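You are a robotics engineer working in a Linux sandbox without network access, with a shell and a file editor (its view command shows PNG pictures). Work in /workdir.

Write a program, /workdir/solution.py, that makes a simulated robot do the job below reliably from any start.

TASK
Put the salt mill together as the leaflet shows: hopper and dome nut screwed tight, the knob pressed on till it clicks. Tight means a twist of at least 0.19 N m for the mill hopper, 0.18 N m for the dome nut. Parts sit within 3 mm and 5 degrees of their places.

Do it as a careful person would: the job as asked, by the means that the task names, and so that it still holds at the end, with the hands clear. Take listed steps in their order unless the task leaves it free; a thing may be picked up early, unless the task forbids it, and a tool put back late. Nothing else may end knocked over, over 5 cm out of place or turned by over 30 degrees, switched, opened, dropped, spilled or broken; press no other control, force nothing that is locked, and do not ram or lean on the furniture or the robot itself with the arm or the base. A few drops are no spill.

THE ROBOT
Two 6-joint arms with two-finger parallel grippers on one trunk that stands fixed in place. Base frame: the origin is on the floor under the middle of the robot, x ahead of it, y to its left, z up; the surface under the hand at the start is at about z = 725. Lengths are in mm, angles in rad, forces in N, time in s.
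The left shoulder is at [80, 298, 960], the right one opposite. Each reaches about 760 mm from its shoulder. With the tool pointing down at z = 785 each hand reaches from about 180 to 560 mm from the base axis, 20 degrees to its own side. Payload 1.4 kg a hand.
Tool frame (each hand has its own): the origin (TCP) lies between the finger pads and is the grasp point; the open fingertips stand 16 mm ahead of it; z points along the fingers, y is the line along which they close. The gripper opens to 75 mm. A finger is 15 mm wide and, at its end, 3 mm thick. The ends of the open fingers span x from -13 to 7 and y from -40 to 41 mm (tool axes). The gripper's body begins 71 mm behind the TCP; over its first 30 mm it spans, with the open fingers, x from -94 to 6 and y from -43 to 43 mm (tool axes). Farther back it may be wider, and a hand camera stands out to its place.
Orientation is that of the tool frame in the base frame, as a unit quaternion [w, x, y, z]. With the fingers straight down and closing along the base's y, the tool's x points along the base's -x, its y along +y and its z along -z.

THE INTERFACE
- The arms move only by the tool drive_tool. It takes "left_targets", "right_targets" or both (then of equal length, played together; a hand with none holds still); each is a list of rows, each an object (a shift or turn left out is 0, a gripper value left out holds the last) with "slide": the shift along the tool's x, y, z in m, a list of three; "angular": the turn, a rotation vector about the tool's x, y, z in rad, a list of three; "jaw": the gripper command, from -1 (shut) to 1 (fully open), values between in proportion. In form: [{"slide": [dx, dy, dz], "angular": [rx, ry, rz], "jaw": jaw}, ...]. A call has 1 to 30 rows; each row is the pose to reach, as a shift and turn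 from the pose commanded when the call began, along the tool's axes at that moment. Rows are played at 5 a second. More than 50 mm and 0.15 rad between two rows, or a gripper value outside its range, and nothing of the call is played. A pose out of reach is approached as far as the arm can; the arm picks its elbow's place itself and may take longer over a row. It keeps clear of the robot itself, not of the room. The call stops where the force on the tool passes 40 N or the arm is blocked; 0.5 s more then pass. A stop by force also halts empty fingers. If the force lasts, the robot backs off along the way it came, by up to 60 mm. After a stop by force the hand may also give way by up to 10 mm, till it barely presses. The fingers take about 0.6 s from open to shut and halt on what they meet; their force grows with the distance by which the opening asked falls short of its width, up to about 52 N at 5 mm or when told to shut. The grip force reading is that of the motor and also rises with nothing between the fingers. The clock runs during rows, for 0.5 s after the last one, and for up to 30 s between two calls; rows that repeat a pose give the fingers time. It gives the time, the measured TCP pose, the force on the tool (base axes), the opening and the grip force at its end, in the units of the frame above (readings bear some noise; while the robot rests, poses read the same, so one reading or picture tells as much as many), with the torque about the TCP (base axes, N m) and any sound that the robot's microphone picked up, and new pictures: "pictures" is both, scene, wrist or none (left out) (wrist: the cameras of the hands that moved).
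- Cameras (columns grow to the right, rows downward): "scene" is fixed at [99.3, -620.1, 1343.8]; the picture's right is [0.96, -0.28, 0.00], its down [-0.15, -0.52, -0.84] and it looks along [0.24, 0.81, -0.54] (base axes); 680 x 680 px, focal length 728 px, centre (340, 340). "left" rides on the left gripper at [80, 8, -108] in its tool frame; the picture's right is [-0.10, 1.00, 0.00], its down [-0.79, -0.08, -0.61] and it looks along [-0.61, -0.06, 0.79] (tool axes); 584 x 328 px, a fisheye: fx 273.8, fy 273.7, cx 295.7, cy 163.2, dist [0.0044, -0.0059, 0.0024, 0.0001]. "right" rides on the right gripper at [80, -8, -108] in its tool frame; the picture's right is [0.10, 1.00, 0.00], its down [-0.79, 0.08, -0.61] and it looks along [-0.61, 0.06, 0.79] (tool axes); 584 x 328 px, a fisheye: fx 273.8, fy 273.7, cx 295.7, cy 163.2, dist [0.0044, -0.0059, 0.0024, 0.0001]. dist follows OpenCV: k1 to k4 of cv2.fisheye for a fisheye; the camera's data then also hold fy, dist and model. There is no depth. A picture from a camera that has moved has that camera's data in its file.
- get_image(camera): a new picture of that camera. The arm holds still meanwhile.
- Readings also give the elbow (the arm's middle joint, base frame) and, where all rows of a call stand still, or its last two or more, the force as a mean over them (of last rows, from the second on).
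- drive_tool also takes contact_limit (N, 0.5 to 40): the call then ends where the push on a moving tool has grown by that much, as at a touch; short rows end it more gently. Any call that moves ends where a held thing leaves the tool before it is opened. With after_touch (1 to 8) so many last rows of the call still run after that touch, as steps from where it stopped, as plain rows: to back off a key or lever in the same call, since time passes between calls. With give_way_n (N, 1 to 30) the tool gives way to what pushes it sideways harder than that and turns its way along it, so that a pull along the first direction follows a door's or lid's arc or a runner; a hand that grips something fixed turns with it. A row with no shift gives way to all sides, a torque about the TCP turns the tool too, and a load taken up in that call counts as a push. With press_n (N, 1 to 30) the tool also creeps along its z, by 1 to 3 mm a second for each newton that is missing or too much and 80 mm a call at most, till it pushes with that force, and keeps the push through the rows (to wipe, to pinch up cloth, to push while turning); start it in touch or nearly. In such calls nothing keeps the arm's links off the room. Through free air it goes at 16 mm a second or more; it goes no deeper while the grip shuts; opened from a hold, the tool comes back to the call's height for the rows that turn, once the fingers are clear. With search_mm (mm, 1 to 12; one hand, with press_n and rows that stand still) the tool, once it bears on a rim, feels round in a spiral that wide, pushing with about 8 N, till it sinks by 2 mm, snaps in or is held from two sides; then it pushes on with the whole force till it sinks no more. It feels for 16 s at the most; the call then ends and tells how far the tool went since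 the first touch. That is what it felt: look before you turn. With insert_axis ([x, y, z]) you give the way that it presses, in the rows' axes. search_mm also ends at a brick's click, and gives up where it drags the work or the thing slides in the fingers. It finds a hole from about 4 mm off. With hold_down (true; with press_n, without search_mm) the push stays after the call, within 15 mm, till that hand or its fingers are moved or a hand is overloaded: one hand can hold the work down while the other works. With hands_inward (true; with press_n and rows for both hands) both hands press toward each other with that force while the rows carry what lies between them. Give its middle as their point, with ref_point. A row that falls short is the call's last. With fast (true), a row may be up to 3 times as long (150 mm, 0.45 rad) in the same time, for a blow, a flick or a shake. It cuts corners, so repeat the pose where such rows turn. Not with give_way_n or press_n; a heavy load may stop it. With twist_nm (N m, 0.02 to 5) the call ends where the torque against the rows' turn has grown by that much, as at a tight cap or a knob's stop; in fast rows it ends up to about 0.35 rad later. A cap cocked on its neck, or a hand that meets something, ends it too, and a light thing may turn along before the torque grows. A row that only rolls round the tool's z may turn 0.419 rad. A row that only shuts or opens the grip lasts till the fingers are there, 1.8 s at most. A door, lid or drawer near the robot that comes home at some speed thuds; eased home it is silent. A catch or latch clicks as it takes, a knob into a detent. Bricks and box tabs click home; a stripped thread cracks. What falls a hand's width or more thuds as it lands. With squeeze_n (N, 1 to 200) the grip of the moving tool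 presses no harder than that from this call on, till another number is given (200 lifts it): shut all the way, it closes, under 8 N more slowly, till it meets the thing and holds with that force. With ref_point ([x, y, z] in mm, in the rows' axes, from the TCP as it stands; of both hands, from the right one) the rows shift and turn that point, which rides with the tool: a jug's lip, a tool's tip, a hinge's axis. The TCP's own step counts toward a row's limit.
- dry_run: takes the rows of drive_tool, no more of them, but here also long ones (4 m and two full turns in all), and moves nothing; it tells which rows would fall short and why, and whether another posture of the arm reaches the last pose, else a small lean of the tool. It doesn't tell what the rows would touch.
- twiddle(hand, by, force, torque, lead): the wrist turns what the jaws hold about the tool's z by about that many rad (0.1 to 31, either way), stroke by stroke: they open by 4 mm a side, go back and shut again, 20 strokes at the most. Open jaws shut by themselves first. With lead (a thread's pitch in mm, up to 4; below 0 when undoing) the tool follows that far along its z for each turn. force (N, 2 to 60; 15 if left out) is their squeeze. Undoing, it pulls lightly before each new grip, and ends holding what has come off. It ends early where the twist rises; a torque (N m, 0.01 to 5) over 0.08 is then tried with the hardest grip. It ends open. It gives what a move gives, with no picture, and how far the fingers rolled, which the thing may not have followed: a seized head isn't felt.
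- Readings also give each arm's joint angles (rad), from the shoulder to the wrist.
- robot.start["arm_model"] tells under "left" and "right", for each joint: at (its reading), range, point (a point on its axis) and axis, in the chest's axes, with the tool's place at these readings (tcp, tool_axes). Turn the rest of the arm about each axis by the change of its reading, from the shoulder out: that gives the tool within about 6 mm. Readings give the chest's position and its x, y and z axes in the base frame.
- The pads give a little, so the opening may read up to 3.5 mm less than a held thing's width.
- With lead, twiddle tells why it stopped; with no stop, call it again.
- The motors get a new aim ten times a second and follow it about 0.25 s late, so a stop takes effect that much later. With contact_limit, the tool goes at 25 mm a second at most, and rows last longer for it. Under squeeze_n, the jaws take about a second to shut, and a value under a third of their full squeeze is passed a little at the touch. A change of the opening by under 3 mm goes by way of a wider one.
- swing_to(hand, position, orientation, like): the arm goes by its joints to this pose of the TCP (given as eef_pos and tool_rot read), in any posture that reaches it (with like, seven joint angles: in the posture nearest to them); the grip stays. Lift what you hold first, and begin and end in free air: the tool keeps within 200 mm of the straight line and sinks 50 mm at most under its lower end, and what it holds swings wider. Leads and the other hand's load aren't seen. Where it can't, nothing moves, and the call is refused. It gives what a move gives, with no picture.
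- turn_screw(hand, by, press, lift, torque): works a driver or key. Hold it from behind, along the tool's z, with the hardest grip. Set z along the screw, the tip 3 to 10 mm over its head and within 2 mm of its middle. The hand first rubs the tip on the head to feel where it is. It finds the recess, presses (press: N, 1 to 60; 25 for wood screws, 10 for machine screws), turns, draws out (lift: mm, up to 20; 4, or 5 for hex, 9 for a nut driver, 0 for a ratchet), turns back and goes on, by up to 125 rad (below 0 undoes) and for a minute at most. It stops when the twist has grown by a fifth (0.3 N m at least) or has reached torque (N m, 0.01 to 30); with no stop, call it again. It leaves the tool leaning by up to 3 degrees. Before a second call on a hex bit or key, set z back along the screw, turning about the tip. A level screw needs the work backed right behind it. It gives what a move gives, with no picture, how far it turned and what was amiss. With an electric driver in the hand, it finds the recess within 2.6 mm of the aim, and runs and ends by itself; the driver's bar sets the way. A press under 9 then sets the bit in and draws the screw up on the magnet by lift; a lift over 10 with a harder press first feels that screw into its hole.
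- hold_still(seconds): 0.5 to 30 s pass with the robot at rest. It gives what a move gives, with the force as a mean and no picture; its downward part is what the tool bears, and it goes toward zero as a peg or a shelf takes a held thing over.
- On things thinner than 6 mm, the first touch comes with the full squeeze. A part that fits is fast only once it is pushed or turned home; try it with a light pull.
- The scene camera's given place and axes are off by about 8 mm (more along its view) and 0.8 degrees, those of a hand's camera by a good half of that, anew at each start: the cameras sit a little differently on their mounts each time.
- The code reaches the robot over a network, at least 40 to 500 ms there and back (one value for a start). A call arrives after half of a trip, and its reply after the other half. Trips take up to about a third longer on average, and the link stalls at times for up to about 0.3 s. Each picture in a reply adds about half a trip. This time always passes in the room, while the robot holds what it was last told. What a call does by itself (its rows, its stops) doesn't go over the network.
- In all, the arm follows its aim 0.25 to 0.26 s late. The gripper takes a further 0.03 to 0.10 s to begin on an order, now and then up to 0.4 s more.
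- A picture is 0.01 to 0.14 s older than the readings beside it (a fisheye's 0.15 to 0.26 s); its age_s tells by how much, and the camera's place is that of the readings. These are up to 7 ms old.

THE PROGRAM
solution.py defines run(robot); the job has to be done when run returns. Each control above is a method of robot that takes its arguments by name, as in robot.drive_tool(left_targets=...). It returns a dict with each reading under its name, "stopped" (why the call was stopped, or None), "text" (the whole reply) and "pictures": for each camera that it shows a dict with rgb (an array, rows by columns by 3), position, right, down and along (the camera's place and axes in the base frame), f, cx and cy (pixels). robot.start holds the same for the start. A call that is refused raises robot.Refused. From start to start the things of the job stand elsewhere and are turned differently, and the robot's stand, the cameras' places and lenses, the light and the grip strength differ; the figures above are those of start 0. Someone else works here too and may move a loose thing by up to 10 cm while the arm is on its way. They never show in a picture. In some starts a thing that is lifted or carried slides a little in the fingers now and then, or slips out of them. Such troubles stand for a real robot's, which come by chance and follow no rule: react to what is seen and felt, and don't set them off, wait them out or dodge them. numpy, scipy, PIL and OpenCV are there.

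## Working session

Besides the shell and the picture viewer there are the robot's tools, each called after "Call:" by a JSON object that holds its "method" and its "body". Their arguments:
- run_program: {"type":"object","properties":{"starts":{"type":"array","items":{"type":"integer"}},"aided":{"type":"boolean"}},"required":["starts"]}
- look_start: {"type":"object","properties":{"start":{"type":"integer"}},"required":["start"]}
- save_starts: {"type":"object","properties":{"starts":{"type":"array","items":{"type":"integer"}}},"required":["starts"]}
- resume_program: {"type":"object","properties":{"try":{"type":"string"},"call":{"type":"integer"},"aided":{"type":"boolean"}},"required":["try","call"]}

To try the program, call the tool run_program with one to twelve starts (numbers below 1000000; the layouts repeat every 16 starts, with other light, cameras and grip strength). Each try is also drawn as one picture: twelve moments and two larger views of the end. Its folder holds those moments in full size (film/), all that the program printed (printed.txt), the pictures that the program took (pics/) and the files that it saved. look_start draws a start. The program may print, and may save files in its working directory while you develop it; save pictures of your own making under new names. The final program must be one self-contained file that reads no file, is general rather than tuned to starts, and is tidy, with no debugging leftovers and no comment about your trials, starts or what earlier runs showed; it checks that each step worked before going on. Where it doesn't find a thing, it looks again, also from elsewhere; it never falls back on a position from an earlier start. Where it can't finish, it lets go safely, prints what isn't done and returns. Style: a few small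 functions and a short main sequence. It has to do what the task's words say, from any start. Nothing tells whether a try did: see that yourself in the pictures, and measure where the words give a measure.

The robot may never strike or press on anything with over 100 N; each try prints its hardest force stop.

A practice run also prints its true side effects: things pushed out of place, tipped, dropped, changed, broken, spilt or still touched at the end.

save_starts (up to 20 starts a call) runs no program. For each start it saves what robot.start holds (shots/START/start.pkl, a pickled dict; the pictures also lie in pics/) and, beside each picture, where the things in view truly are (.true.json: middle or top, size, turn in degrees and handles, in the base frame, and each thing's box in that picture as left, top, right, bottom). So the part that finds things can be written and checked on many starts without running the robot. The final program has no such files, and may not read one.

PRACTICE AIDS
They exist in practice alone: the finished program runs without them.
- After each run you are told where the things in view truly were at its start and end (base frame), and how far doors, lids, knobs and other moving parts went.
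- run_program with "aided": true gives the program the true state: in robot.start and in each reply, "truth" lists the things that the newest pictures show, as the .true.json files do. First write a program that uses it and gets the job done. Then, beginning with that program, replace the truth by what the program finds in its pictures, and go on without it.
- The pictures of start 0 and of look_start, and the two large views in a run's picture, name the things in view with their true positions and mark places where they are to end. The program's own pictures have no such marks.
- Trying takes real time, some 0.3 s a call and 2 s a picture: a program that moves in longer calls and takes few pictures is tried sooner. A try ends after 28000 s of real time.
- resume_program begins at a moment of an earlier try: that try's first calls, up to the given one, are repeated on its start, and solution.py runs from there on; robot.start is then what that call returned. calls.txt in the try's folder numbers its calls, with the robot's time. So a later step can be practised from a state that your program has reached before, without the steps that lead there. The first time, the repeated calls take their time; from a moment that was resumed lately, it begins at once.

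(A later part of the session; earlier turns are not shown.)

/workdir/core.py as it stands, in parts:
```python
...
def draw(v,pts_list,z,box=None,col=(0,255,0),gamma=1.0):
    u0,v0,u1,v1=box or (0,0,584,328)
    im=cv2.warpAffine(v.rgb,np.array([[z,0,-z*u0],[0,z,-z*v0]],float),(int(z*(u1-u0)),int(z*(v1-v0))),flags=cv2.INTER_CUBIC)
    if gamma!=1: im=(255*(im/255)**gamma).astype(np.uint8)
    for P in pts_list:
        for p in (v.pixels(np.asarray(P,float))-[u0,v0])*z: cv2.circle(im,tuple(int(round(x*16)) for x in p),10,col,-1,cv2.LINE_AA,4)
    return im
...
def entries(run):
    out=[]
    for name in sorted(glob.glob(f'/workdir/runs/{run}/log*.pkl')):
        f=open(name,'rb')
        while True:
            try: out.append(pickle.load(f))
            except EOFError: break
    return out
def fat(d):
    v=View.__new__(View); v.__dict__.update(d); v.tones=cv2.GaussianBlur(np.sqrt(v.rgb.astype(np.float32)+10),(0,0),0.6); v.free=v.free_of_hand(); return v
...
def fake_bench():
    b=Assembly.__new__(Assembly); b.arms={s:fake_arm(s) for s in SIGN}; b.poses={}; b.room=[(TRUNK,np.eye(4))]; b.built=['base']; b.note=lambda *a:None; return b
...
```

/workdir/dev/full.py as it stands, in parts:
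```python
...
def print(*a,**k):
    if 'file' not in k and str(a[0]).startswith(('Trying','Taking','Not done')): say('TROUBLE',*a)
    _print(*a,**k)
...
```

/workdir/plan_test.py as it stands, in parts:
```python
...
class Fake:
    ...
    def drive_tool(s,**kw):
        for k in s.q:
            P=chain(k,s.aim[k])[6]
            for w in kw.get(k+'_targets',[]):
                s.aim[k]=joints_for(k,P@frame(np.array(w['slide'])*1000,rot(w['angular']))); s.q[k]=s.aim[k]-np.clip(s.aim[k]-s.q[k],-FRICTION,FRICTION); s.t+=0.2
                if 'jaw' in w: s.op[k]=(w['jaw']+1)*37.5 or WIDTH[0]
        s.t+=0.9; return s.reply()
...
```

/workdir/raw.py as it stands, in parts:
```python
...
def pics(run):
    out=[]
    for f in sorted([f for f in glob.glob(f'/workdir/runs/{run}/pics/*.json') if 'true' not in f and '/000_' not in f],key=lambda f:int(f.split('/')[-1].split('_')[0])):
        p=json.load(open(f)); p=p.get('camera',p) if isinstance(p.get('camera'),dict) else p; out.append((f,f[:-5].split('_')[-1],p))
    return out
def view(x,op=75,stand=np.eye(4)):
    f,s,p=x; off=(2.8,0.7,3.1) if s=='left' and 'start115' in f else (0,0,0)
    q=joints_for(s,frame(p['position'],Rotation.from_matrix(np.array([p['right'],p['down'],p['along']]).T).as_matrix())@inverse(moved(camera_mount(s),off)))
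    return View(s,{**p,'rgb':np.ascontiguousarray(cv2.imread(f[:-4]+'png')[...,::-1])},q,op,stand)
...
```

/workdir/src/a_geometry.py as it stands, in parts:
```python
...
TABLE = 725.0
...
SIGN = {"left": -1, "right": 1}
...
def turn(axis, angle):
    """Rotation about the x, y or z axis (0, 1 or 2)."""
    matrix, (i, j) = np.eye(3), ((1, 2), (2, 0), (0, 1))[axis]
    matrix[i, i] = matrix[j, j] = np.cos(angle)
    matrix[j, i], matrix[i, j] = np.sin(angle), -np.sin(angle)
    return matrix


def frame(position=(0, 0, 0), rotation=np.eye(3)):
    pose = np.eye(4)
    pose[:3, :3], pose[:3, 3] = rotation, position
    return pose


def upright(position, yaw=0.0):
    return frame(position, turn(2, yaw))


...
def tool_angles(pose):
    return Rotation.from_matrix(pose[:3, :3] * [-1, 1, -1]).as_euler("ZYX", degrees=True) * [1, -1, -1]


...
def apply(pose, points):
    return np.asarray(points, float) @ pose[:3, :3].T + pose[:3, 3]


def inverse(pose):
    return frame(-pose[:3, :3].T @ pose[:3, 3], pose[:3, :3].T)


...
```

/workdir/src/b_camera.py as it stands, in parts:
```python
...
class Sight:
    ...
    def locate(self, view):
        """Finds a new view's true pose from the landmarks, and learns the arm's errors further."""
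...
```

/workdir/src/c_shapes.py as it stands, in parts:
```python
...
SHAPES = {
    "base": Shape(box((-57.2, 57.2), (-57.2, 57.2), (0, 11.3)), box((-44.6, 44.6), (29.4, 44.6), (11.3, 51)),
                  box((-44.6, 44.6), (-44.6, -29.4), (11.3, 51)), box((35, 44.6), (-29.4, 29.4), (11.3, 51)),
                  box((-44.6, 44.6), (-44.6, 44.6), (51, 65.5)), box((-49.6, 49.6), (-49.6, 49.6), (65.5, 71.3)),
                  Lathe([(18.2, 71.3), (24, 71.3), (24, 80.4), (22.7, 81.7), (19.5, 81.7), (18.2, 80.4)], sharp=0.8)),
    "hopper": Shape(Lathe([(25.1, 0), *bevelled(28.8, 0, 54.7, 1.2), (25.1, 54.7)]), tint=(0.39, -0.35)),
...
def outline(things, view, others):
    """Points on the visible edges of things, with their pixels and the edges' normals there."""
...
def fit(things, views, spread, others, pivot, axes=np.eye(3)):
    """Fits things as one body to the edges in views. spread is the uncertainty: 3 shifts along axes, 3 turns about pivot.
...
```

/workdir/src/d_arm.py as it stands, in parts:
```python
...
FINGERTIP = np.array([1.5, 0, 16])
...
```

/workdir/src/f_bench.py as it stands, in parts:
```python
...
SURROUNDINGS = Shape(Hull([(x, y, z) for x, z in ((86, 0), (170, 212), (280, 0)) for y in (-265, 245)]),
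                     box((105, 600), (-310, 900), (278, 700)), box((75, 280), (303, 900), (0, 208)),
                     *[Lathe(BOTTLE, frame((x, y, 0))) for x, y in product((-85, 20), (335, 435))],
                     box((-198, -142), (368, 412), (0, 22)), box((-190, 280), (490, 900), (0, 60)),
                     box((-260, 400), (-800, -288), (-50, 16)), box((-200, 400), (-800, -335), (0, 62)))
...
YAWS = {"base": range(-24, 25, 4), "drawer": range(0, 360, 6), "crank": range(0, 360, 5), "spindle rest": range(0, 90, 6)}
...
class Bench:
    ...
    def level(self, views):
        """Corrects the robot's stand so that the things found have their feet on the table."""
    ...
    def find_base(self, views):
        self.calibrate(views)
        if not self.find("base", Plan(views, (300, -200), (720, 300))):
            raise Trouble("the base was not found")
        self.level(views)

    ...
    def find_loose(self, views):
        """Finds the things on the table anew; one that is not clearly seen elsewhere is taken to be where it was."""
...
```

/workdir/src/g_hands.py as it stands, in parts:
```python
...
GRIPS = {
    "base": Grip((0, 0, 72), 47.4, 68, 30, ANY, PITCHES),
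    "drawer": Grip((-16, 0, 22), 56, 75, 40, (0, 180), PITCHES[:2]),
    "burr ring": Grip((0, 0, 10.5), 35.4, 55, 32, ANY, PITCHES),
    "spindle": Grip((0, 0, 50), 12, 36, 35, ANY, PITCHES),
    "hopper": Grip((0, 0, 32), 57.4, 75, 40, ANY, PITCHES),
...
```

```bash
cd /workdir && for r in 163,183 454,476 499,517; do sed -n ${r}p runs/032_start116/calls.txt | tr '\n' ';'; echo; echo; done; cat dev/full.py; cat dev/y1.py | head -30
```

```text
163 349.8 s get_image;164 356.3 s drive_tool;165 356.6 s get_image;166 357.1 s get_image;167 359.0 s drive_tool;168 360.6 s drive_tool;169 361.7 s drive_tool;170 363.3 s drive_tool;171 364.7 s drive_tool;172 366.4 s drive_tool;173 367.4 s swing_to;174 368.4 s drive_tool;175 369.8 s drive_tool;176 371.6 s drive_tool;177 372.6 s swing_to;178 373.5 s drive_tool;179 374.9 s drive_tool;180 376.7 s drive_tool;181 383.9 s drive_tool;182 384.2 s get_image;183 387.3 s drive_tool;

454 925.6 s drive_tool;455 932.2 s drive_tool;456 932.5 s get_image;457 933.0 s get_image;458 934.9 s drive_tool;459 936.5 s drive_tool;460 937.6 s drive_tool;461 939.2 s drive_tool;462 940.6 s drive_tool;463 942.4 s drive_tool;464 943.4 s swing_to;465 944.3 s drive_tool;466 945.7 s drive_tool;467 947.5 s drive_tool;468 948.5 s swing_to;469 949.5 s drive_tool;470 951.2 s drive_tool;471 953.0 s drive_tool;472 960.0 s drive_tool;473 961.4 s drive_tool;474 965.1 s drive_tool;475 965.4 s get_image;476 968.7 s drive_tool;

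499 1032.6 s drive_tool;500 1034.2 s drive_tool;501 1034.5 s get_image;502 1036.3 s drive_tool;503 1037.8 s drive_tool;504 1039.0 s drive_tool;505 1040.5 s drive_tool;506 1042.1 s drive_tool;507 1043.9 s drive_tool;508 1044.8 s swing_to;509 1045.8 s swing_to;510 1046.8 s drive_tool;511 1048.2 s drive_tool;512 1049.9 s drive_tool;513 1057.0 s drive_tool;514 1058.4 s drive_tool;515 1061.2 s drive_tool;516 1061.5 s get_image;517 1064.8 s drive_tool;

_print=print
def print(*a,**k):
    if 'file' not in k and str(a[0]).startswith(('Trying','Taking','Not done')): say('TROUBLE',*a)
    _print(*a,**k)
def main(robot):
    b,k=restore(robot)
    for i in range(k,len(STEPS)):
        ok=attempt(robot,b,*STEPS[i])
        if i==0:
            for n,p in b.poses.items(): say(n,p[:3,3],'%.0f'%np.degrees(heading(p)),tr(n))
        if not ok: print('Not done: '+STEPS[i][0]); break
        checkpoint(b,STEPS[i][0],i+1)
    else: print('ALL DONE')
    withdraw(robot,b)
def main(robot):
    b=Assembly(robot); out=[]
    for side in ('left',):
        arm=b.arms[side]
        b.park(b.other(arm))
        b.travel(arm,mirrored(side,400,200,980,0,10,0))
        arm.relax()
        back=inverse(chain(side,arm.aim)[6])
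        for y,z,yaw,pitch in product((-150,-75,0,75,150,225,300),(735,770,810,850,900),(-90,-45,0,45),(5,20,40)):
            poses=[tool((x,y,z),yaw,pitch) for x in np.linspace(400,168,30)]
            steps=[back@p for p in poses]
            rows=[{"slide": (s[:3, 3] / 1000).tolist(), "angular": rotvec(s[:3, :3]).tolist()} for s in steps]
            try: r=robot.robot.dry_run(**{side+'_targets':rows})
            except robot.Refused as e: r={'refused':str(e)}
            out.append((side,y,z,yaw,pitch,{k:v for k,v in r.items() if k not in('pictures','truth')}))
        pickle.dump(out,open('probe.pkl','wb'))
    print(out[40])
```

```bash
cd /workdir && cat > solution.py <<'E'
def run(robot):
    print(robot.start["text"])
E
```

```text
(no output)
```

Call:
{"method": "resume_program", "body": {"try": "032_start116", "call": 172, "aided": true}}

```text
start 116: the program ran to its end; ended at 367 s after 0 calls; force stops 0; side effects: none; picture: runs/033_start116/film.png
truly, at the start (base frame, mm): mill drawer middle [366.0, 278.0, 746.0], turned -38.0 degrees; burr ring middle [540.0, 279.0, 735.0], turned -92.0 degrees; mill spindle middle [523.0, 370.0, 791.0], turned -101.0 degrees; hopper lid middle [366.0, 82.0, 737.0], turned -85.0 degrees; thrust collar middle [366.0, 157.0, 729.0], turned -31.0 degrees; mill crank middle [444.0, -3.0, 735.0], turned -110.0 degrees; mill hopper middle [412.0, 396.0, 752.0], turned -6.0 degrees; dome nut middle [319.0, -75.0, 735.0], turned -70.0 degrees; crank knob middle [383.0, -38.0, 742.0], turned 114.0 degrees; ale bottle middle [415.0, 490.0, 828.0], turned -104.0 degrees; handle end cap middle [330.0, 545.0, 734.0], turned -90.0 degrees; ale bottle middle [415.0, 590.0, 828.0], turned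 -82.0 degrees; ale bottle middle [520.0, 490.0, 828.0], turned -95.0 degrees; salt mill base middle [500.0, 155.0, 766.0], turned -90.0 degrees; spindle rest middle [523.0, 370.0, 733.0], turned -101.0 degrees; ale bottle middle [520.0, 590.0, 828.0], turned -70.0 degrees
truly, at the end (base frame, mm): mill drawer middle [482.0, 154.0, 758.0], turned -90.0 degrees; burr ring middle [540.0, 279.0, 735.0], turned -92.0 degrees; mill spindle middle [523.0, 370.0, 791.0], turned -101.0 degrees; hopper lid middle [330.0, 210.0, 737.0], turned -55.0 degrees; thrust collar middle [570.0, 13.0, 729.0], turned -6.0 degrees; mill crank middle [354.0, 292.0, 735.0], turned -61.0 degrees; mill hopper middle [412.0, 396.0, 752.0], turned -6.0 degrees; dome nut middle [319.0, -75.0, 735.0], turned -70.0 degrees; crank knob middle [438.0, 271.0, 742.0], turned 144.0 degrees; salt mill base middle [500.0, 155.0, 766.0], turned -90.0 degrees; leaflet middle [700.0, 217.0, 830.0], turned -99.0 degrees; spindle rest middle [523.0, 370.0, 733.0], turned -101.0 degrees; linen tray middle [598.0, -337.0, 762.0], turned -90.0 degrees; serving bowl middle [735.0, -15.0, 1105.0], turned 90.0 degrees
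time_s: 366.4
left_eef_pos: [523.5, 28.3, 774.8]
left_tool_rot: [0.235, 0.255, 0.936, -0.061]
left_force: [-0.4, 0.6, -3.2]
left_torque: [-0.05, -0.05, 0.03]
left_grip_width: 53.2
left_grasp_force: 0.0
left_joint angles: [0.532, 0.948, 0.0, 1.3, 0.405, 1.578, -0.002]
left_elbow: [262.2, 183.1, 1113.2]
right_eef_pos: [318.3, -354.0, 1023.7]
right_tool_rot: [0.103, -0.041, 0.994, -0.01]
right_force: [-1.7, 0.9, -0.3]
right_torque: [-0.04, -0.01, -0.04]
right_grip_width: 43.6
right_grasp_force: 0.1
right_joint angles: [-0.18, -0.047, 0.0, 1.681, 1.3, 1.546, -0.258]
right_elbow: [65.1, -301.2, 1224.6]
left joints allow a turn about the tool's z of: [2.094, -2.094]
chest position: [-0.0, -0.1, 960.0]
chest axes: [[1.0, 0.0, 0.0], [0.0, 1.0, 0.0], [0.0, 0.0, 1.0]]
```

```bash
cd /workdir && cp old/solution_032.py solution.py; ls runs | tail -3
```

```text
032_start125
032_start126
033_start116
```

```bash
cd /workdir && cat > solution.py <<'E'
def run(robot):
    def show(r):
        print(r["left_eef_pos"], r["left_grip_width"], r["left_force"], [(t["centre"], t["tilt"]) for t in r.get("truth") or [] if "collar" in t["name"]])
    show(robot.start)
    robot.get_image(camera="left")
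    for opening in (44, 38, 34, 30, 24, 0):
        show(robot.drive_tool(left_targets=[{"jaw": opening / 37.5 - 1}] * 3, pictures="wrist"))
E
```

```text
(no output)
```

Call:
{"method": "resume_program", "body": {"try": "032_start116", "call": 169, "aided": true}}

```text
start 116: the program ran to its end; ended at 373 s after 7 calls; force stops 0; side effects: mill collar is still touched; picture: runs/034_start116/film.png
truly, at the start (base frame, mm): mill drawer middle [366.0, 278.0, 746.0], turned -38.0 degrees; burr ring middle [540.0, 279.0, 735.0], turned -92.0 degrees; mill spindle middle [523.0, 370.0, 791.0], turned -101.0 degrees; hopper lid middle [366.0, 82.0, 737.0], turned -85.0 degrees; thrust collar middle [366.0, 157.0, 729.0], turned -31.0 degrees; mill crank middle [444.0, -3.0, 735.0], turned -110.0 degrees; mill hopper middle [412.0, 396.0, 752.0], turned -6.0 degrees; dome nut middle [319.0, -75.0, 735.0], turned -70.0 degrees; crank knob middle [383.0, -38.0, 742.0], turned 114.0 degrees; ale bottle middle [415.0, 490.0, 828.0], turned -104.0 degrees; handle end cap middle [330.0, 545.0, 734.0], turned -90.0 degrees; ale bottle middle [415.0, 590.0, 828.0], turned -82.0 degrees; ale bottle middle [520.0, 490.0, 828.0], turned -95.0 degrees; salt mill base middle [500.0, 155.0, 766.0], turned -90.0 degrees; spindle rest middle [523.0, 370.0, 733.0], turned -101.0 degrees; ale bottle middle [520.0, 590.0, 828.0], turned -70.0 degrees
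truly, at the end (base frame, mm): mill drawer middle [482.0, 154.0, 758.0], turned -90.0 degrees; burr ring middle [540.0, 279.0, 735.0], turned -92.0 degrees; mill spindle middle [523.0, 370.0, 791.0], turned -101.0 degrees; hopper lid middle [330.0, 210.0, 737.0], turned -55.0 degrees; thrust collar middle [532.0, 25.0, 730.0], turned -74.0 degrees; mill crank middle [354.0, 292.0, 735.0], turned -61.0 degrees; mill hopper middle [412.0, 396.0, 752.0], turned -6.0 degrees; dome nut middle [319.0, -75.0, 735.0], turned -70.0 degrees; crank knob middle [438.0, 271.0, 742.0], turned 144.0 degrees; salt mill base middle [500.0, 155.0, 766.0], turned -90.0 degrees; leaflet middle [700.0, 217.0, 830.0], turned -99.0 degrees; spindle rest middle [523.0, 370.0, 733.0], turned -101.0 degrees; linen tray middle [598.0, -337.0, 762.0], turned -90.0 degrees; serving bowl middle [735.0, -15.0, 1105.0], turned 90.0 degrees
[525.2, 27.0, 751.3] 53.4 [2.5, -1.2, 0.5] [([529.0, 26.0, 729.0], 0)]
[525.1, 27.0, 751.1] 44.4 [1.6, -1.6, 0.3] [([529.0, 26.0, 729.0], 0)]
[525.0, 27.1, 751.0] 38.6 [2.3, -0.8, 1.2] [([529.0, 26.0, 729.0], 0)]
[525.0, 27.1, 750.9] 34.3 [2.7, -0.8, 0.3] [([530.0, 26.0, 729.0], 0)]
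[525.0, 27.1, 750.9] 32.0 [1.1, -0.4, 0.6] [([532.0, 25.0, 730.0], 0)]
[525.1, 27.1, 750.9] 31.5 [1.9, -0.8, 1.0] [([532.0, 25.0, 730.0], 0)]
[525.1, 27.1, 750.9] 31.5 [2.2, -0.5, 1.5] [([532.0, 25.0, 730.0], 0)]
```

```bash
cd /workdir && cp old/solution_032.py solution.py; ls runs | tail -1; ls runs/034_start116/pics
```

```text
034_start116
202_left.json
202_left.png
203_left.json
203_left.png
204_left.json
204_left.png
205_left.json
205_left.png
206_left.json
206_left.png
207_left.json
207_left.png
208_left.json
208_left.png
```

```bash
cd /workdir && cmp solution.py old/solution_032.py && echo same && cat > t4.py <<'E'
import cv2, numpy as np
ims=[cv2.imread(f'/workdir/runs/034_start116/pics/{n}_left.png') for n in (202,204,205,206,208)]
ims=[cv2.resize(i[110:250,190:370],None,fx=3,fy=3,interpolation=cv2.INTER_CUBIC) for i in ims]
ims.append(np.zeros_like(ims[0]))
cv2.imwrite('/workdir/v/b.png',np.vstack([np.hstack(ims[:3]),np.hstack(ims[3:])]))
E
./py t4.py
```

```text
same
```

View /workdir/v/b.png

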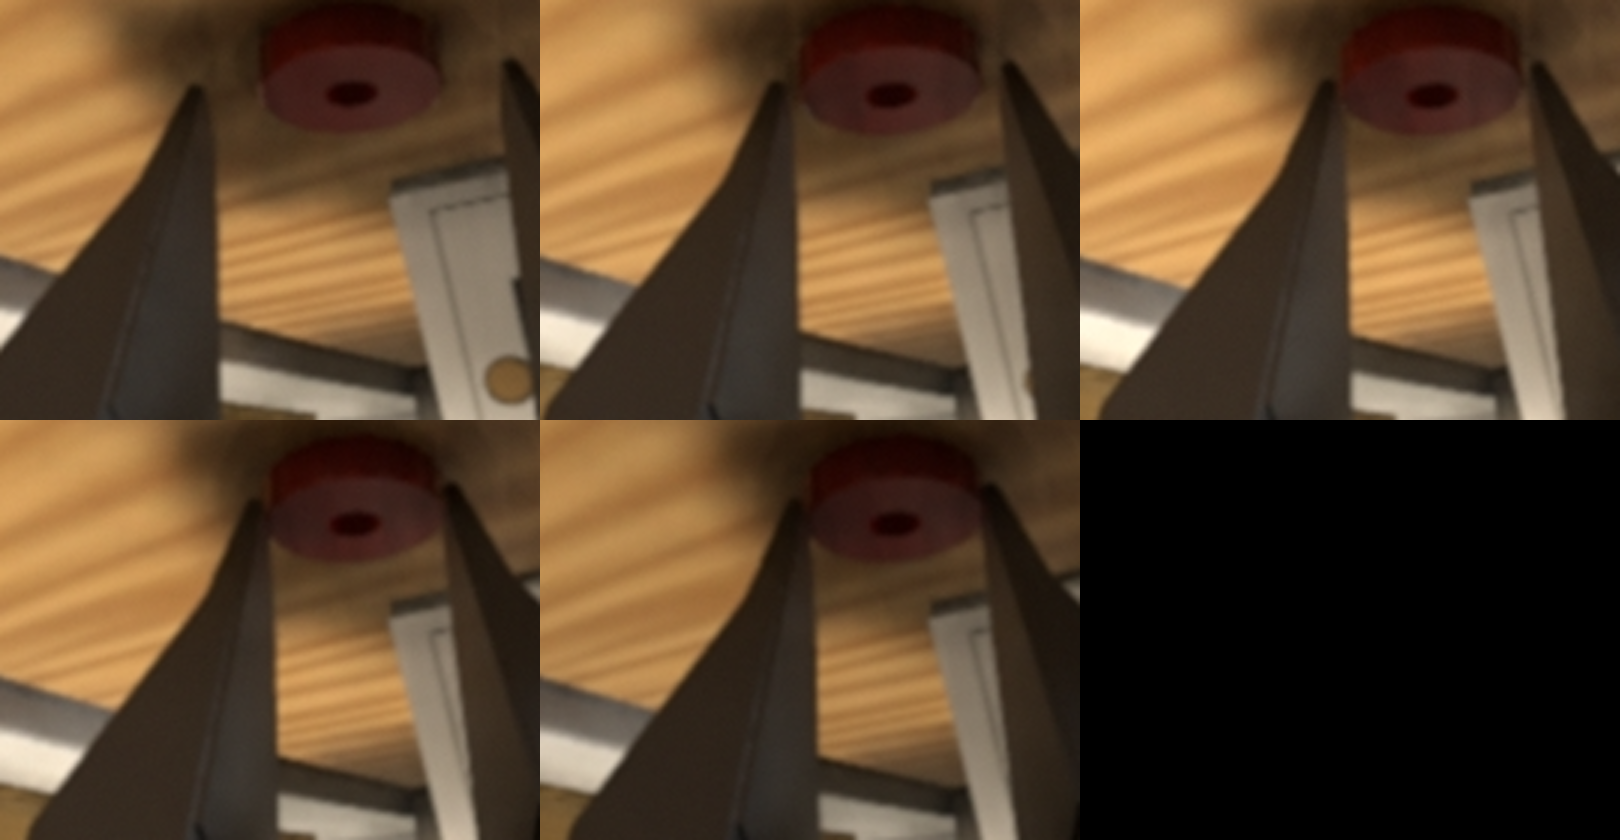

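```bash
cd /workdir && cat > t4.py <<'E'
from raw import *
run='032_start116'
P=pics(run); views=[view(x) for x in P[:22]]
b=fake_bench(); b.find_base(views); b.origin=b.poses['base'][:2,3]; b.room.append((SURROUNDINGS,frame((*b.origin,TABLE)))); b.find_loose(views); b.level(views)
for s in SIGN: e=b.sight.errors[s]; print(s,np.degrees(e[:6]),e[6:12]*1000,e[12:15],np.degrees(e[15:]),np.sqrt(np.diag(b.sight.spread[s]))[12:15])
print({n:p[:3,3].round(1).tolist() for n,p in b.poses.items()})
stand=b.arms['left'].stand
for x in P[22:50]:
    v=b.sight.locate(view(x,53,stand))
for s in SIGN: e=b.sight.errors[s]; print(s,np.degrees(e[:6]),e[6:12]*1000,e[12:15],np.degrees(e[15:]),np.sqrt(np.diag(b.sight.spread[s]))[12:15])
Q=pics('034_start116'); ims=[]
for x,op in [(P[48],53),(Q[0],53.4),(Q[3],34.3),(Q[6],31.5)]:
    v=b.sight.locate(view(x,op,stand))
    pose=upright((529,26,TABLE))
    for sp in (5,1.5):
        m,q=fit([(SHAPES['collar'],pose)],[v],np.r_[sp,sp,0.4,0,0,0],[],pose[:3,3]); pose=m@pose
    m2,q2=fit([(SHAPES['collar'],pose)],[v],np.r_[3,3,3,0,0,0],[],pose[:3,3])
    yaw=np.radians(tool_angles(v.hand)[0])
    print(x[0][-14:],v.support,q,pose[:3,3],(m2@pose)[:3,3],q2,tool_angles(v.hand),'tip in collar frame',apply(inverse(upright(pose[:3,3],yaw))@v.hand,FINGERTIP))
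    tips=apply(v.hand,[(xx,s*op/2,z) for s in (-1,1) for xx,z in ((7,16),(-3,16),(7,0),(7,-20),(7,-40),(-18,0),(-37,-20))])
    pts,_,_=outline([(SHAPES['collar'],pose)],v,[])
    ims.append(draw(v,[tips,pts],3.5,(190,90,410,270)))
cv2.imwrite('v/b.png',np.vstack([np.hstack(ims[:2]),np.hstack(ims[2:])])[...,::-1])
E
./py t4.py
```

```text
left [ 0.53 -0.09 -0.11  0.71 -0.1   1.06] [ 0.    0.93  1.03  7.3  13.07 -0.  ] [ 1.64 -5.14 -1.48] [ 0.27 -0.12  0.07] [0.59 0.81 0.7 ]
right [-1.15  0.08  0.29  1.99 -0.66  3.46] [ 0.    0.86  1.45 10.2  13.54  0.  ] [-1.1   1.78  0.51] [-0.1  -0.54  0.01] [0.64 0.84 0.81]
{'base': [490.1, 150.4, 724.8], 'hopper': [404.8, 391.8, 725.5], 'drawer': [365.5, 283.7, 724.9], 'lid': [354.1, 79.2, 725.9], 'burr ring': [530.7, 273.1, 724.7], 'collar': [355.2, 154.6, 725.5], 'crank': [443.9, 26.0, 725.9], 'spindle rest': [515.0, 365.0, 724.0], 'spindle': [515.7, 364.9, 731.8], 'dome nut': [305.1, -76.5, 722.9], 'knob': [370.1, -40.0, 726.0]}
left [ 0.59 -0.11  0.14  0.63 -0.17  1.12] [ 0.    0.94  0.85  7.71 13.24 -0.  ] [ 1.56 -5.43 -1.93] [ 0.24 -0.14  0.08] [0.38 0.78 0.48]
right [-1.16  0.07  0.3   1.99 -0.7   3.45] [ 0.    0.9   1.43 10.7  14.18 -0.  ] [-1.19  1.71  0.21] [-0.13 -0.56  0.01] [0.46 0.79 0.69]
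/195_left.json 27 0.4388014981273408 [524.06  17.27 724.93] [519.43  20.08 722.19] 0.7316312056737588 [-29.99  27.47   0.07] tip in collar frame [-6.95 -1.12 37.96]
/202_left.json 13 0.36544217687074826 [526.86  15.73 725.2 ] [519.24  20.45 722.54] 0.7021782178217821 [-30.1   27.31   0.08] tip in collar frame [-11.87   0.37   5.71]
/205_left.json 13 0.3578231292517007 [527.49  15.65 725.05] [520.1   20.26 722.51] 0.8149174917491749 [-30.1   27.3    0.04] tip in collar frame [-12.59   0.22   5.79]
/208_left.json 15 0.42290196078431375 [530.67  14.49 725.18] [522.99  19.23 722.49] 0.7904761904761906 [-30.14  27.34  -0.02] tip in collar frame [-15.79  -0.14   5.48]
```

View /workdir/v/b.png

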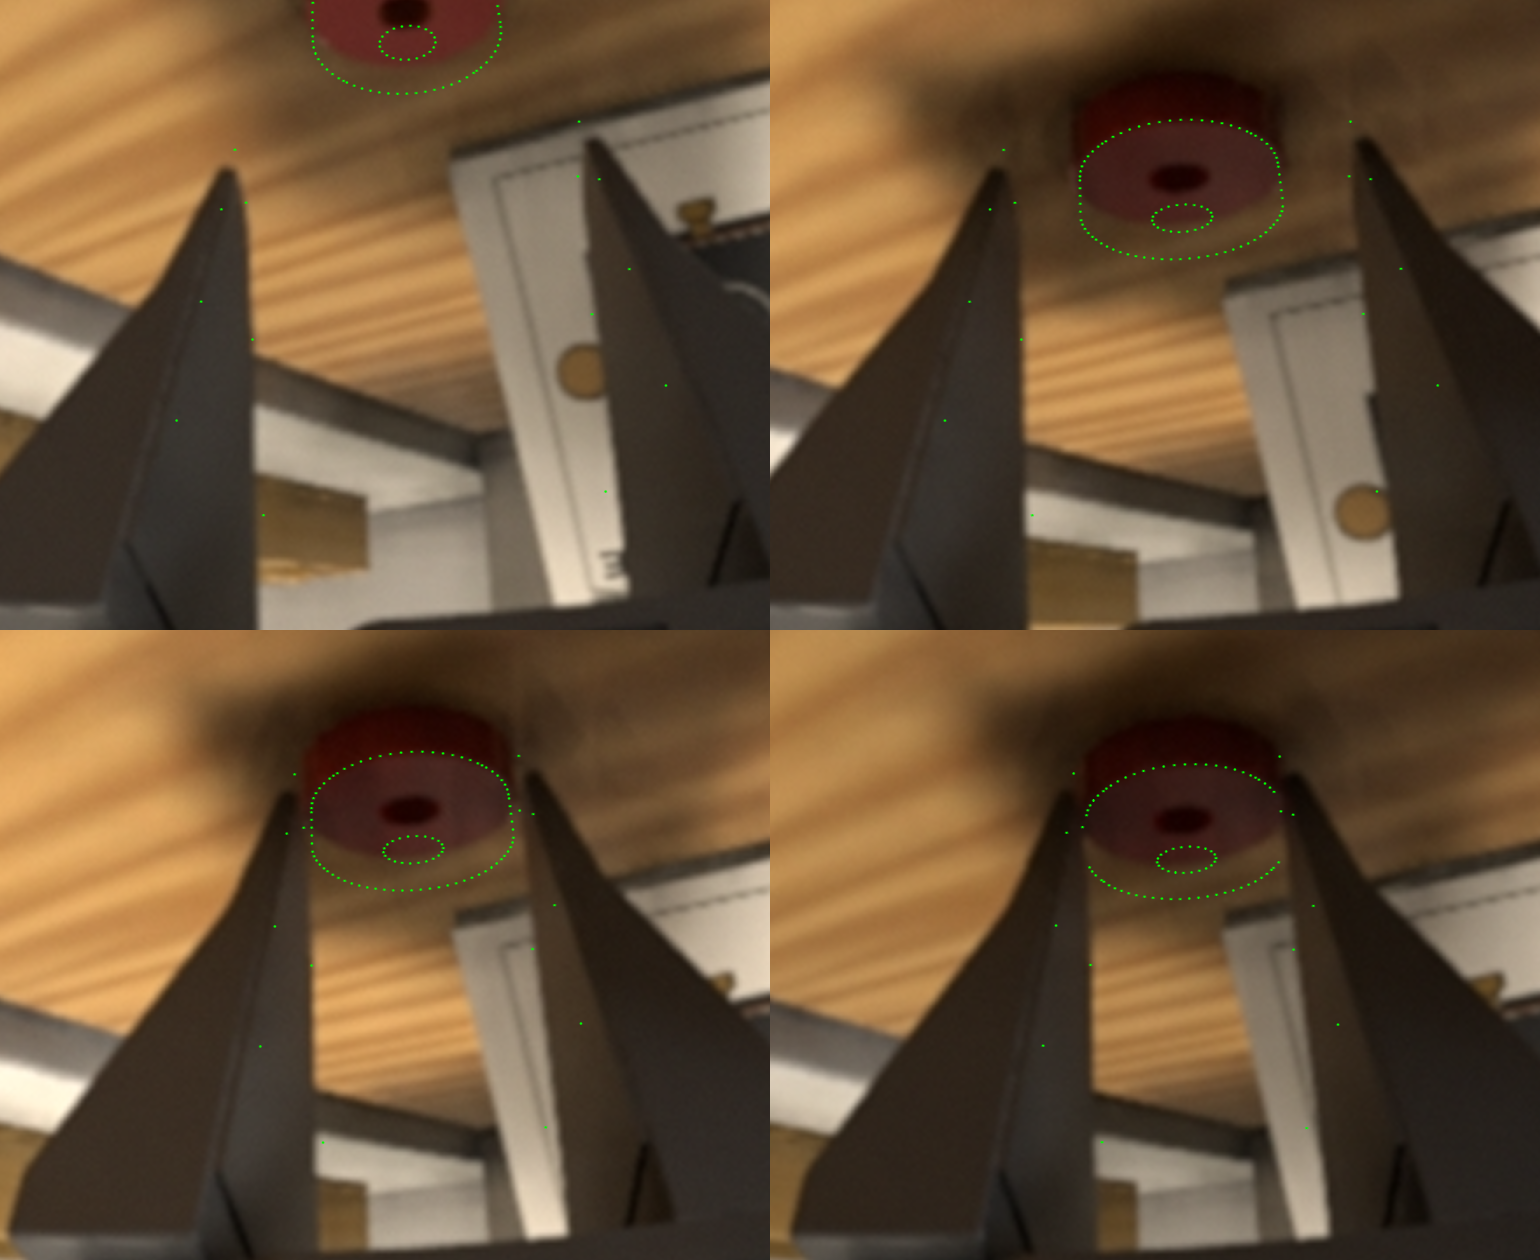

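```bash
cd /workdir && sed -n 60,100p core.py; ls -d runs/*/log00.pkl | tail -40 | tr '\n' ' '; cat > t5.py <<'E'
from core import *
from multiprocessing import Pool
def one(run):
    out=[]; seen=set()
    for e in entries(run):
        if e['kind']=='fit' and e['tag']=='grip' and len(e['views'])==2 and e['q']>0.45 and e['names'][0] in('collar','crank','dome nut','lid','knob','burr ring') and e['names'][0] not in seen:
            n=e['names'][0]; seen.add(n); h=e['views'][0]['hand']; p=e['motion']@e['poses'][n]
            d=apply(h,FINGERTIP)-p[:3,3]; d=turn(2,np.radians(tool_angles(h)[0])).T@d
            pitch=tool_angles(h)[1]
            out.append((n,run,d[0],d[1],d[2]-GRIPS[n].point[2]-5.5*np.sin(np.radians(pitch)),pitch))
    return out
runs=[f.split('/')[-2] for f in sorted(glob.glob('/workdir/runs/*/log00.pkl'))][-36:]
R=sum(Pool(4).map(one,runs),[])
for n in ('collar','crank','dome nut','lid','knob','burr ring'):
    A=np.array([r[2:] for r in R if r[0]==n]); print(n,len(A),'median',np.median(A,0),'sd',A.std(0)); print('  ahead',np.sort(A[:,0]).round(1)); print('  high',np.sort(A[:,2]).round(1))
E
time ./py t5.py
```

```text
            try: out.append(pickle.load(f))
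            except EOFError: break
    return out
def fat(d):
    v=View.__new__(View); v.__dict__.update(d); v.tones=cv2.GaussianBlur(np.sqrt(v.rgb.astype(np.float32)+10),(0,0),0.6); v.free=v.free_of_hand(); return v
def show_fit(e,k=0,z=1.2,box=None,gamma=0.7,only=None):
    v=fat(e['views'][k]); th=[(SHAPES[n],e['motion']@p) for n,p in e['poses'].items()]
    oth=[(SHAPES[n],p) for n,p in e['all'].items() if n not in e['poses']]
    P,px,_=outline(th,v,oth)
    if box=='auto' and len(P):
        c=(px.max(0)+px.min(0))/2; r=(px.max(0)-px.min(0)).max()/2*1.25+6; z0=z; z=z0/2/r
        return cv2.resize(draw(v,[P],z,(c[0]-r,c[1]-r,c[0]+r,c[1]+r),gamma=gamma),(z0,z0))
    if box=='auto': return np.zeros((z,z,3),np.uint8)
    return draw(v,[P],z,box,gamma=gamma)
def fits(run,tag=None): return [e for e in entries(run) if e['kind']=='fit' and tag in(None,e['tag'])]
def pics_of(run):
    "views rebuilt from a run's pictures"
    E=[e for e in entries(run) if e['kind']=='call']; out=[]; op={'left':75,'right':75}
    files=[f for f in sorted(glob.glob(f'/workdir/runs/{run}/pics/*.json')) if 'true' not in f and '/000_' not in f]
    for e in E:
        for s in op: op[s]=e['reply'].get(s+'_grip_width',op[s])
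        if e['name']=='get_image':
            f=files[len(out)]; p=json.load(open(f)); p=p.get('camera',p) if isinstance(p.get('camera'),dict) else p; p['rgb']=np.ascontiguousarray(cv2.imread(f[:-4]+'png')[...,::-1])
            out.append((e['n'],e['kw']['camera'],p,op[e['kw']['camera']]))
    return out
def fake_arm(side):
    a=Arm.__new__(Arm); a.side=side; a.stand=np.eye(4); a.errors=USUAL_ERRORS; a.play=np.zeros(6); a.lag=np.zeros(6); a.held=None; a.sag=np.zeros(6); a.friction=FRICTION; a.opening=75; a.q=joints_for(side,mirrored(side,300,350,1020,0,10,0)); return a
def fake_bench():
    b=Assembly.__new__(Assembly); b.arms={s:fake_arm(s) for s in SIGN}; b.poses={}; b.room=[(TRUNK,np.eye(4))]; b.built=['base']; b.note=lambda *a:None; return b
def survey_of(run):
    views=[View(s,p,op,np.zeros(6),np.eye(4)) for n,s,p,op in pics_of(run)[:22]]
    b=fake_bench(); b.find_base(views); b.origin=b.poses['base'][:2,3]; b.room.append((SURROUNDINGS,frame((*b.origin,TABLE))))
    return b,views
def load_ck(run,n):
    d=pickle.load(open(f'/workdir/runs/{run}/ck_{n}.pkl','rb')); b=fake_bench(); b.__dict__.update(d['bench']); b.sight=Sight.__new__(Sight); b.sight.__dict__.update(d['sight'])
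    b.room=[(TRUNK,np.eye(4)),(SURROUNDINGS,frame((*b.origin,TABLE)))]
    for s,x in d['arms'].items(): b.arms[s].__dict__.update(x); b.arms[s].hold=x.get('hold') and Grip(*x['hold'])
    return b
def qof(r,side): return joints_read(side,r)
def joint_log(run,aim0=None):
    "per call: n, side, aims (rows), q before, q after"
runs/027_start80/log00.pkl runs/027_start81/log00.pkl runs/027_start82/log00.pkl runs/027_start83/log00.pkl runs/027_start84/log00.pkl runs/027_start85/log00.pkl runs/027_start86/log00.pkl runs/027_start87/log00.pkl runs/027_start88/log00.pkl runs/027_start89/log00.pkl runs/027_start90/log00.pkl runs/027_start91/log00.pkl runs/028_start100/log00.pkl runs/028_start101/log00.pkl runs/028_start102/log00.pkl runs/028_start103/log00.pkl runs/028_start92/log00.pkl runs/028_start93/log00.pkl runs/028_start94/log00.pkl runs/028_start95/log00.pkl runs/028_start96/log00.pkl runs/028_start97/log00.pkl runs/028_start98/log00.pkl runs/028_start99/log00.pkl runs/029_start94/log00.pkl collar 22 median [-1.1  -0.75  0.72 20.69] sd [1.49 0.3  1.31 5.15]
  ahead [-4.4 -3.4 -2.9 -2.8 -2.7 -2.5 -2.1 -1.8 -1.5 -1.5 -1.2 -1.  -1.  -1.  -0.6 -0.6 -0.1  0.   0.   0.9  1.   1.8]
  high [-1.9 -1.6 -1.4 -1.4 -1.2 -0.6 -0.4 -0.2  0.1  0.2  0.4  1.   1.   1.1  1.1  1.2  1.3  1.5  1.8  1.9  2.2  2.8]
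crank 22 median [-0.88 -0.87  0.32 23.49] sd [1.54 0.39 0.7  4.07]
  ahead [-3.1 -3.1 -2.8 -2.7 -1.8 -1.4 -1.4 -1.1 -1.1 -1.  -1.  -0.8 -0.8 -0.8 -0.4  0.1  0.2  0.2  0.4  1.4  2.3  2.9]
  high [-1.4 -1.  -0.8 -0.7 -0.5 -0.4 -0.4 -0.2 -0.1 -0.   0.3  0.3  0.5  0.5  0.6  0.6  0.7  0.8  0.8  1.   1.   1.1]
dome nut 22 median [-0.82 -0.67  0.42 20.43] sd [1.53 0.32 1.25 4.29]
  ahead [-4.4 -2.8 -2.5 -2.2 -2.1 -1.8 -1.7 -1.5 -1.1 -1.  -1.  -0.7 -0.7 -0.5 -0.4 -0.4 -0.3 -0.   0.4  1.3  1.3  2.9]
  high [-1.2 -1.1 -0.5 -0.2 -0.2 -0.1 -0.1  0.1  0.1  0.3  0.3  0.5  0.7  0.9  1.   1.   1.3  1.6  2.2  2.3  3.   3.9]
lid 22 median [ 0.53 -0.64 -0.39 20.55] sd [1.24 0.38 2.54 3.41]
  ahead [-2.  -1.9 -1.2 -0.9 -0.7 -0.2 -0.2 -0.1  0.   0.3  0.4  0.7  0.7  0.7  0.8  0.9  1.   1.3  1.5  1.7  2.2  3.3]
  high [-3.6 -2.7 -1.9 -1.7 -1.5 -1.4 -0.9 -0.7 -0.5 -0.5 -0.4 -0.4 -0.3 -0.1  0.1  0.3  0.5  0.9  1.   1.8  4.7  9. ]
knob 22 median [-0.67 -0.82 -0.81 20.51] sd [1.83 0.35 1.31 5.11]
  ahead [-2.7 -2.3 -2.  -1.7 -1.4 -1.3 -1.  -0.8 -0.8 -0.7 -0.7 -0.7 -0.   0.9  1.   1.6  1.8  1.8  2.5  2.5  3.1  3.8]
  high [-2.6 -2.5 -2.2 -1.7 -1.5 -1.5 -1.2 -1.1 -1.  -0.9 -0.8 -0.8 -0.7 -0.4 -0.1 -0.1  0.1  0.3  0.6  1.2  2.2  2.5]
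burr ring 24 median [-0.27 -0.73 -0.85 26.84] sd [1.37 0.39 0.83 6.72]
  ahead [-3.4 -3.  -2.  -1.8 -1.1 -0.8 -0.7 -0.7 -0.5 -0.5 -0.3 -0.3 -0.2 -0.2 -0.1 -0.   0.2  0.4  0.8  1.   1.3  1.4  1.5  2.7]
  high [-2.1 -2.  -1.9 -1.7 -1.7 -1.2 -1.2 -1.  -1.  -1.  -0.9 -0.9 -0.8 -0.7 -0.6 -0.6 -0.4 -0.3 -0.2 -0.1  0.3  0.6  0.8  1. ]
real	0m4.078s
user	0m2.383s
sys	0m3.378s
```

```bash
cd /workdir && cat > t6.py <<'E'
from core import *
from multiprocessing import Pool
N=('collar','crank','dome nut','knob','burr ring','lid')
def tip(n,h,p):
    d=turn(2,np.radians(tool_angles(h)[0])).T@(apply(h,FINGERTIP)-p[:3,3])
    return d[0],d[2]-GRIPS[n].point[2]-5.5*np.sin(np.radians(tool_angles(h)[1]))
def one(run):
    out=[]; seen=set(); last={}; app={}; st={}
    for e in entries(run):
        if e['kind']!='fit' or e['names'][0] not in N: continue
        n=e['names'][0]
        if e['tag']=='measure': last[n]=e
        if e['tag']=='grip' and len(e['views'])==1 and n in last: st[n]=e; app[n]=last.pop(n)
        if e['tag']=='grip' and len(e['views'])==2 and e['q']>0.45 and n not in seen and n in st:
            seen.add(n); row=[*tip(n,e['views'][0]['hand'],e['motion']@e['poses'][n])]
            s=st[n]; row+=tip(n,s['views'][0]['hand'],s['motion']@s['poses'][n])
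            a=app[n]; v=fat(a['views'][0]); p=a['poses'][n]; oth=[(SHAPES[k],q) for k,q in a['all'].items() if k!=n]
            for h in (0.4,1.2,2.5):
                m,q=fit([(SHAPES[n],p)],[v],np.r_[3,3,h,0,0,0.05*(n in YAWS)],oth,p[:3,3]); row+=[(m@p)[2,3]-TABLE,q]
            out.append((n,run,*row))
    return out
runs=[f.split('/')[-2] for f in sorted(glob.glob('/workdir/runs/*/log00.pkl'))][-36:]
R=sum(Pool(4).map(one,runs),[])
for n in N:
    A=np.array([r[2:] for r in R if r[0]==n]); A=A[np.argsort(A[:,1])]; print(n,len(A),'mean',A.mean(0),'\n sd',A.std(0))
    print('  resid sd of high: now %.2f, minus standing %.2f;'%(A[:,1].std(),(A[:,1]-A[:,3]).std()),[ '%.2f %.2f'%((A[:,1]+A[:,k]-A[:,4]).mean(),(A[:,1]+A[:,k]-A[:,4]).std()) for k in (6,8)])
    if n in('collar',): print(A)
E
time ./py t6.py
```

```text
collar 22 mean [-1.24  0.42 -0.71  0.07 -0.04  0.86 -0.19  0.86 -0.32  0.86] 
 sd [1.49 1.31 1.1  1.18 0.06 0.04 0.31 0.04 0.53 0.04]
  resid sd of high: now 1.31, minus standing 0.63; ['0.26 1.32', '0.13 1.38']
[[-1.01 -1.88 -0.98 -2.01  0.04  0.89  0.18  0.88  0.36  0.88]
 [-2.76 -1.57 -2.43 -1.85  0.    0.86 -0.03  0.86 -0.07  0.87]
 [-0.99 -1.42 -1.31 -1.11 -0.2   0.88 -1.03  0.9  -1.71  0.87]
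 [ 0.87 -1.39  0.54 -1.16  0.    0.84  0.01  0.84  0.02  0.84]
 [-1.46 -1.17 -0.23 -1.76 -0.06  0.93 -0.28  0.93 -0.47  0.92]
 [-0.13 -0.57 -0.21 -0.54 -0.01  0.91 -0.06  0.89 -0.09  0.89]
 [-2.85 -0.37 -2.78 -0.51  0.02  0.89  0.13  0.89  0.24  0.9 ]
 [-0.99 -0.18 -0.78 -0.56 -0.05  0.91 -0.31  0.9  -0.54  0.9 ]
 [ 0.04  0.15 -0.36  0.38 -0.06  0.84 -0.33  0.83 -0.59  0.86]
 [ 1.85  0.22  1.21  0.61 -0.07  0.78 -0.38  0.78 -0.68  0.74]
 [-1.5   0.41 -0.26 -0.61 -0.12  0.77 -0.67  0.77 -1.23  0.76]
 [-0.63  1.03  0.42  0.25  0.03  0.81  0.15  0.81  0.24  0.8 ]
 [-1.78  1.05 -0.79  0.08 -0.04  0.8  -0.25  0.79 -0.47  0.81]
 [-3.4   1.11 -2.22  0.47 -0.02  0.87 -0.1   0.87 -0.13  0.87]
 [-1.19  1.14 -0.25  0.47 -0.01  0.9  -0.06  0.89 -0.1   0.89]
 [ 0.03  1.22 -1.94  2.59  0.03  0.89  0.16  0.88  0.3   0.89]
 [ 0.99  1.33  1.55  0.96 -0.02  0.84 -0.11  0.84 -0.17  0.86]
 [-2.55  1.51 -1.56  0.99 -0.03  0.84 -0.17  0.85 -0.31  0.87]
 [-2.12  1.79 -1.34  1.13 -0.03  0.88 -0.15  0.87 -0.28  0.86]
 [-2.69  1.86 -0.17  0.67 -0.04  0.83 -0.15  0.85 -0.22  0.85]
 [-0.61  2.17 -0.08  1.95  0.02  0.87  0.1   0.88  0.16  0.88]
 [-4.39  2.82 -1.62  1.1  -0.17  0.81 -0.85  0.82 -1.36  0.83]]
crank 22 mean [-0.71  0.12 -1.27  0.33  0.05  0.59  0.29  0.58  0.64  0.59] 
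 sd [1.54 0.7  0.93 0.58 0.07 0.06 0.51 0.06 1.15 0.07]
  resid sd of high: now 0.70, minus standing 0.58; ['0.36 0.63', '0.72 1.01']
dome nut 22 mean [-0.87  0.71  0.16  0.1  -0.03  0.75 -0.27  0.75 -0.53  0.75] 
 sd [1.53 1.25 1.31 0.99 0.1  0.09 0.65 0.09 1.2  0.09]
  resid sd of high: now 1.25, minus standing 0.88; ['0.47 1.44', '0.22 1.79']
knob 22 mean [ 0.13 -0.56 -0.33  0.3  -0.01  0.74 -0.19  0.73 -0.34  0.73] 
 sd [1.83 1.31 1.01 1.28 0.14 0.06 0.72 0.07 1.15 0.07]
  resid sd of high: now 1.31, minus standing 1.57; ['-0.74 1.63', '-0.89 1.92']
burr ring 24 mean [-0.28 -0.74 -0.94 -0.59 -0.32  0.67 -1.2   0.68 -1.67  0.69] 
 sd [1.37 0.83 1.08 0.71 0.14 0.04 0.48 0.03 0.67 0.02]
  resid sd of high: now 0.83, minus standing 0.53; ['-1.63 0.82', '-2.10 0.85']
lid 22 mean [ 0.39  0.07 -0.86  0.36 -0.28  0.76 -0.94  0.76 -1.22  0.76] 
 sd [1.24 2.54 0.99 1.12 0.21 0.05 0.64 0.06 0.85 0.05]
  resid sd of high: now 2.54, minus standing 1.91; ['-0.59 2.57', '-0.88 2.62']
real	0m25.989s
user	0m49.218s
sys	0m1.781s
```

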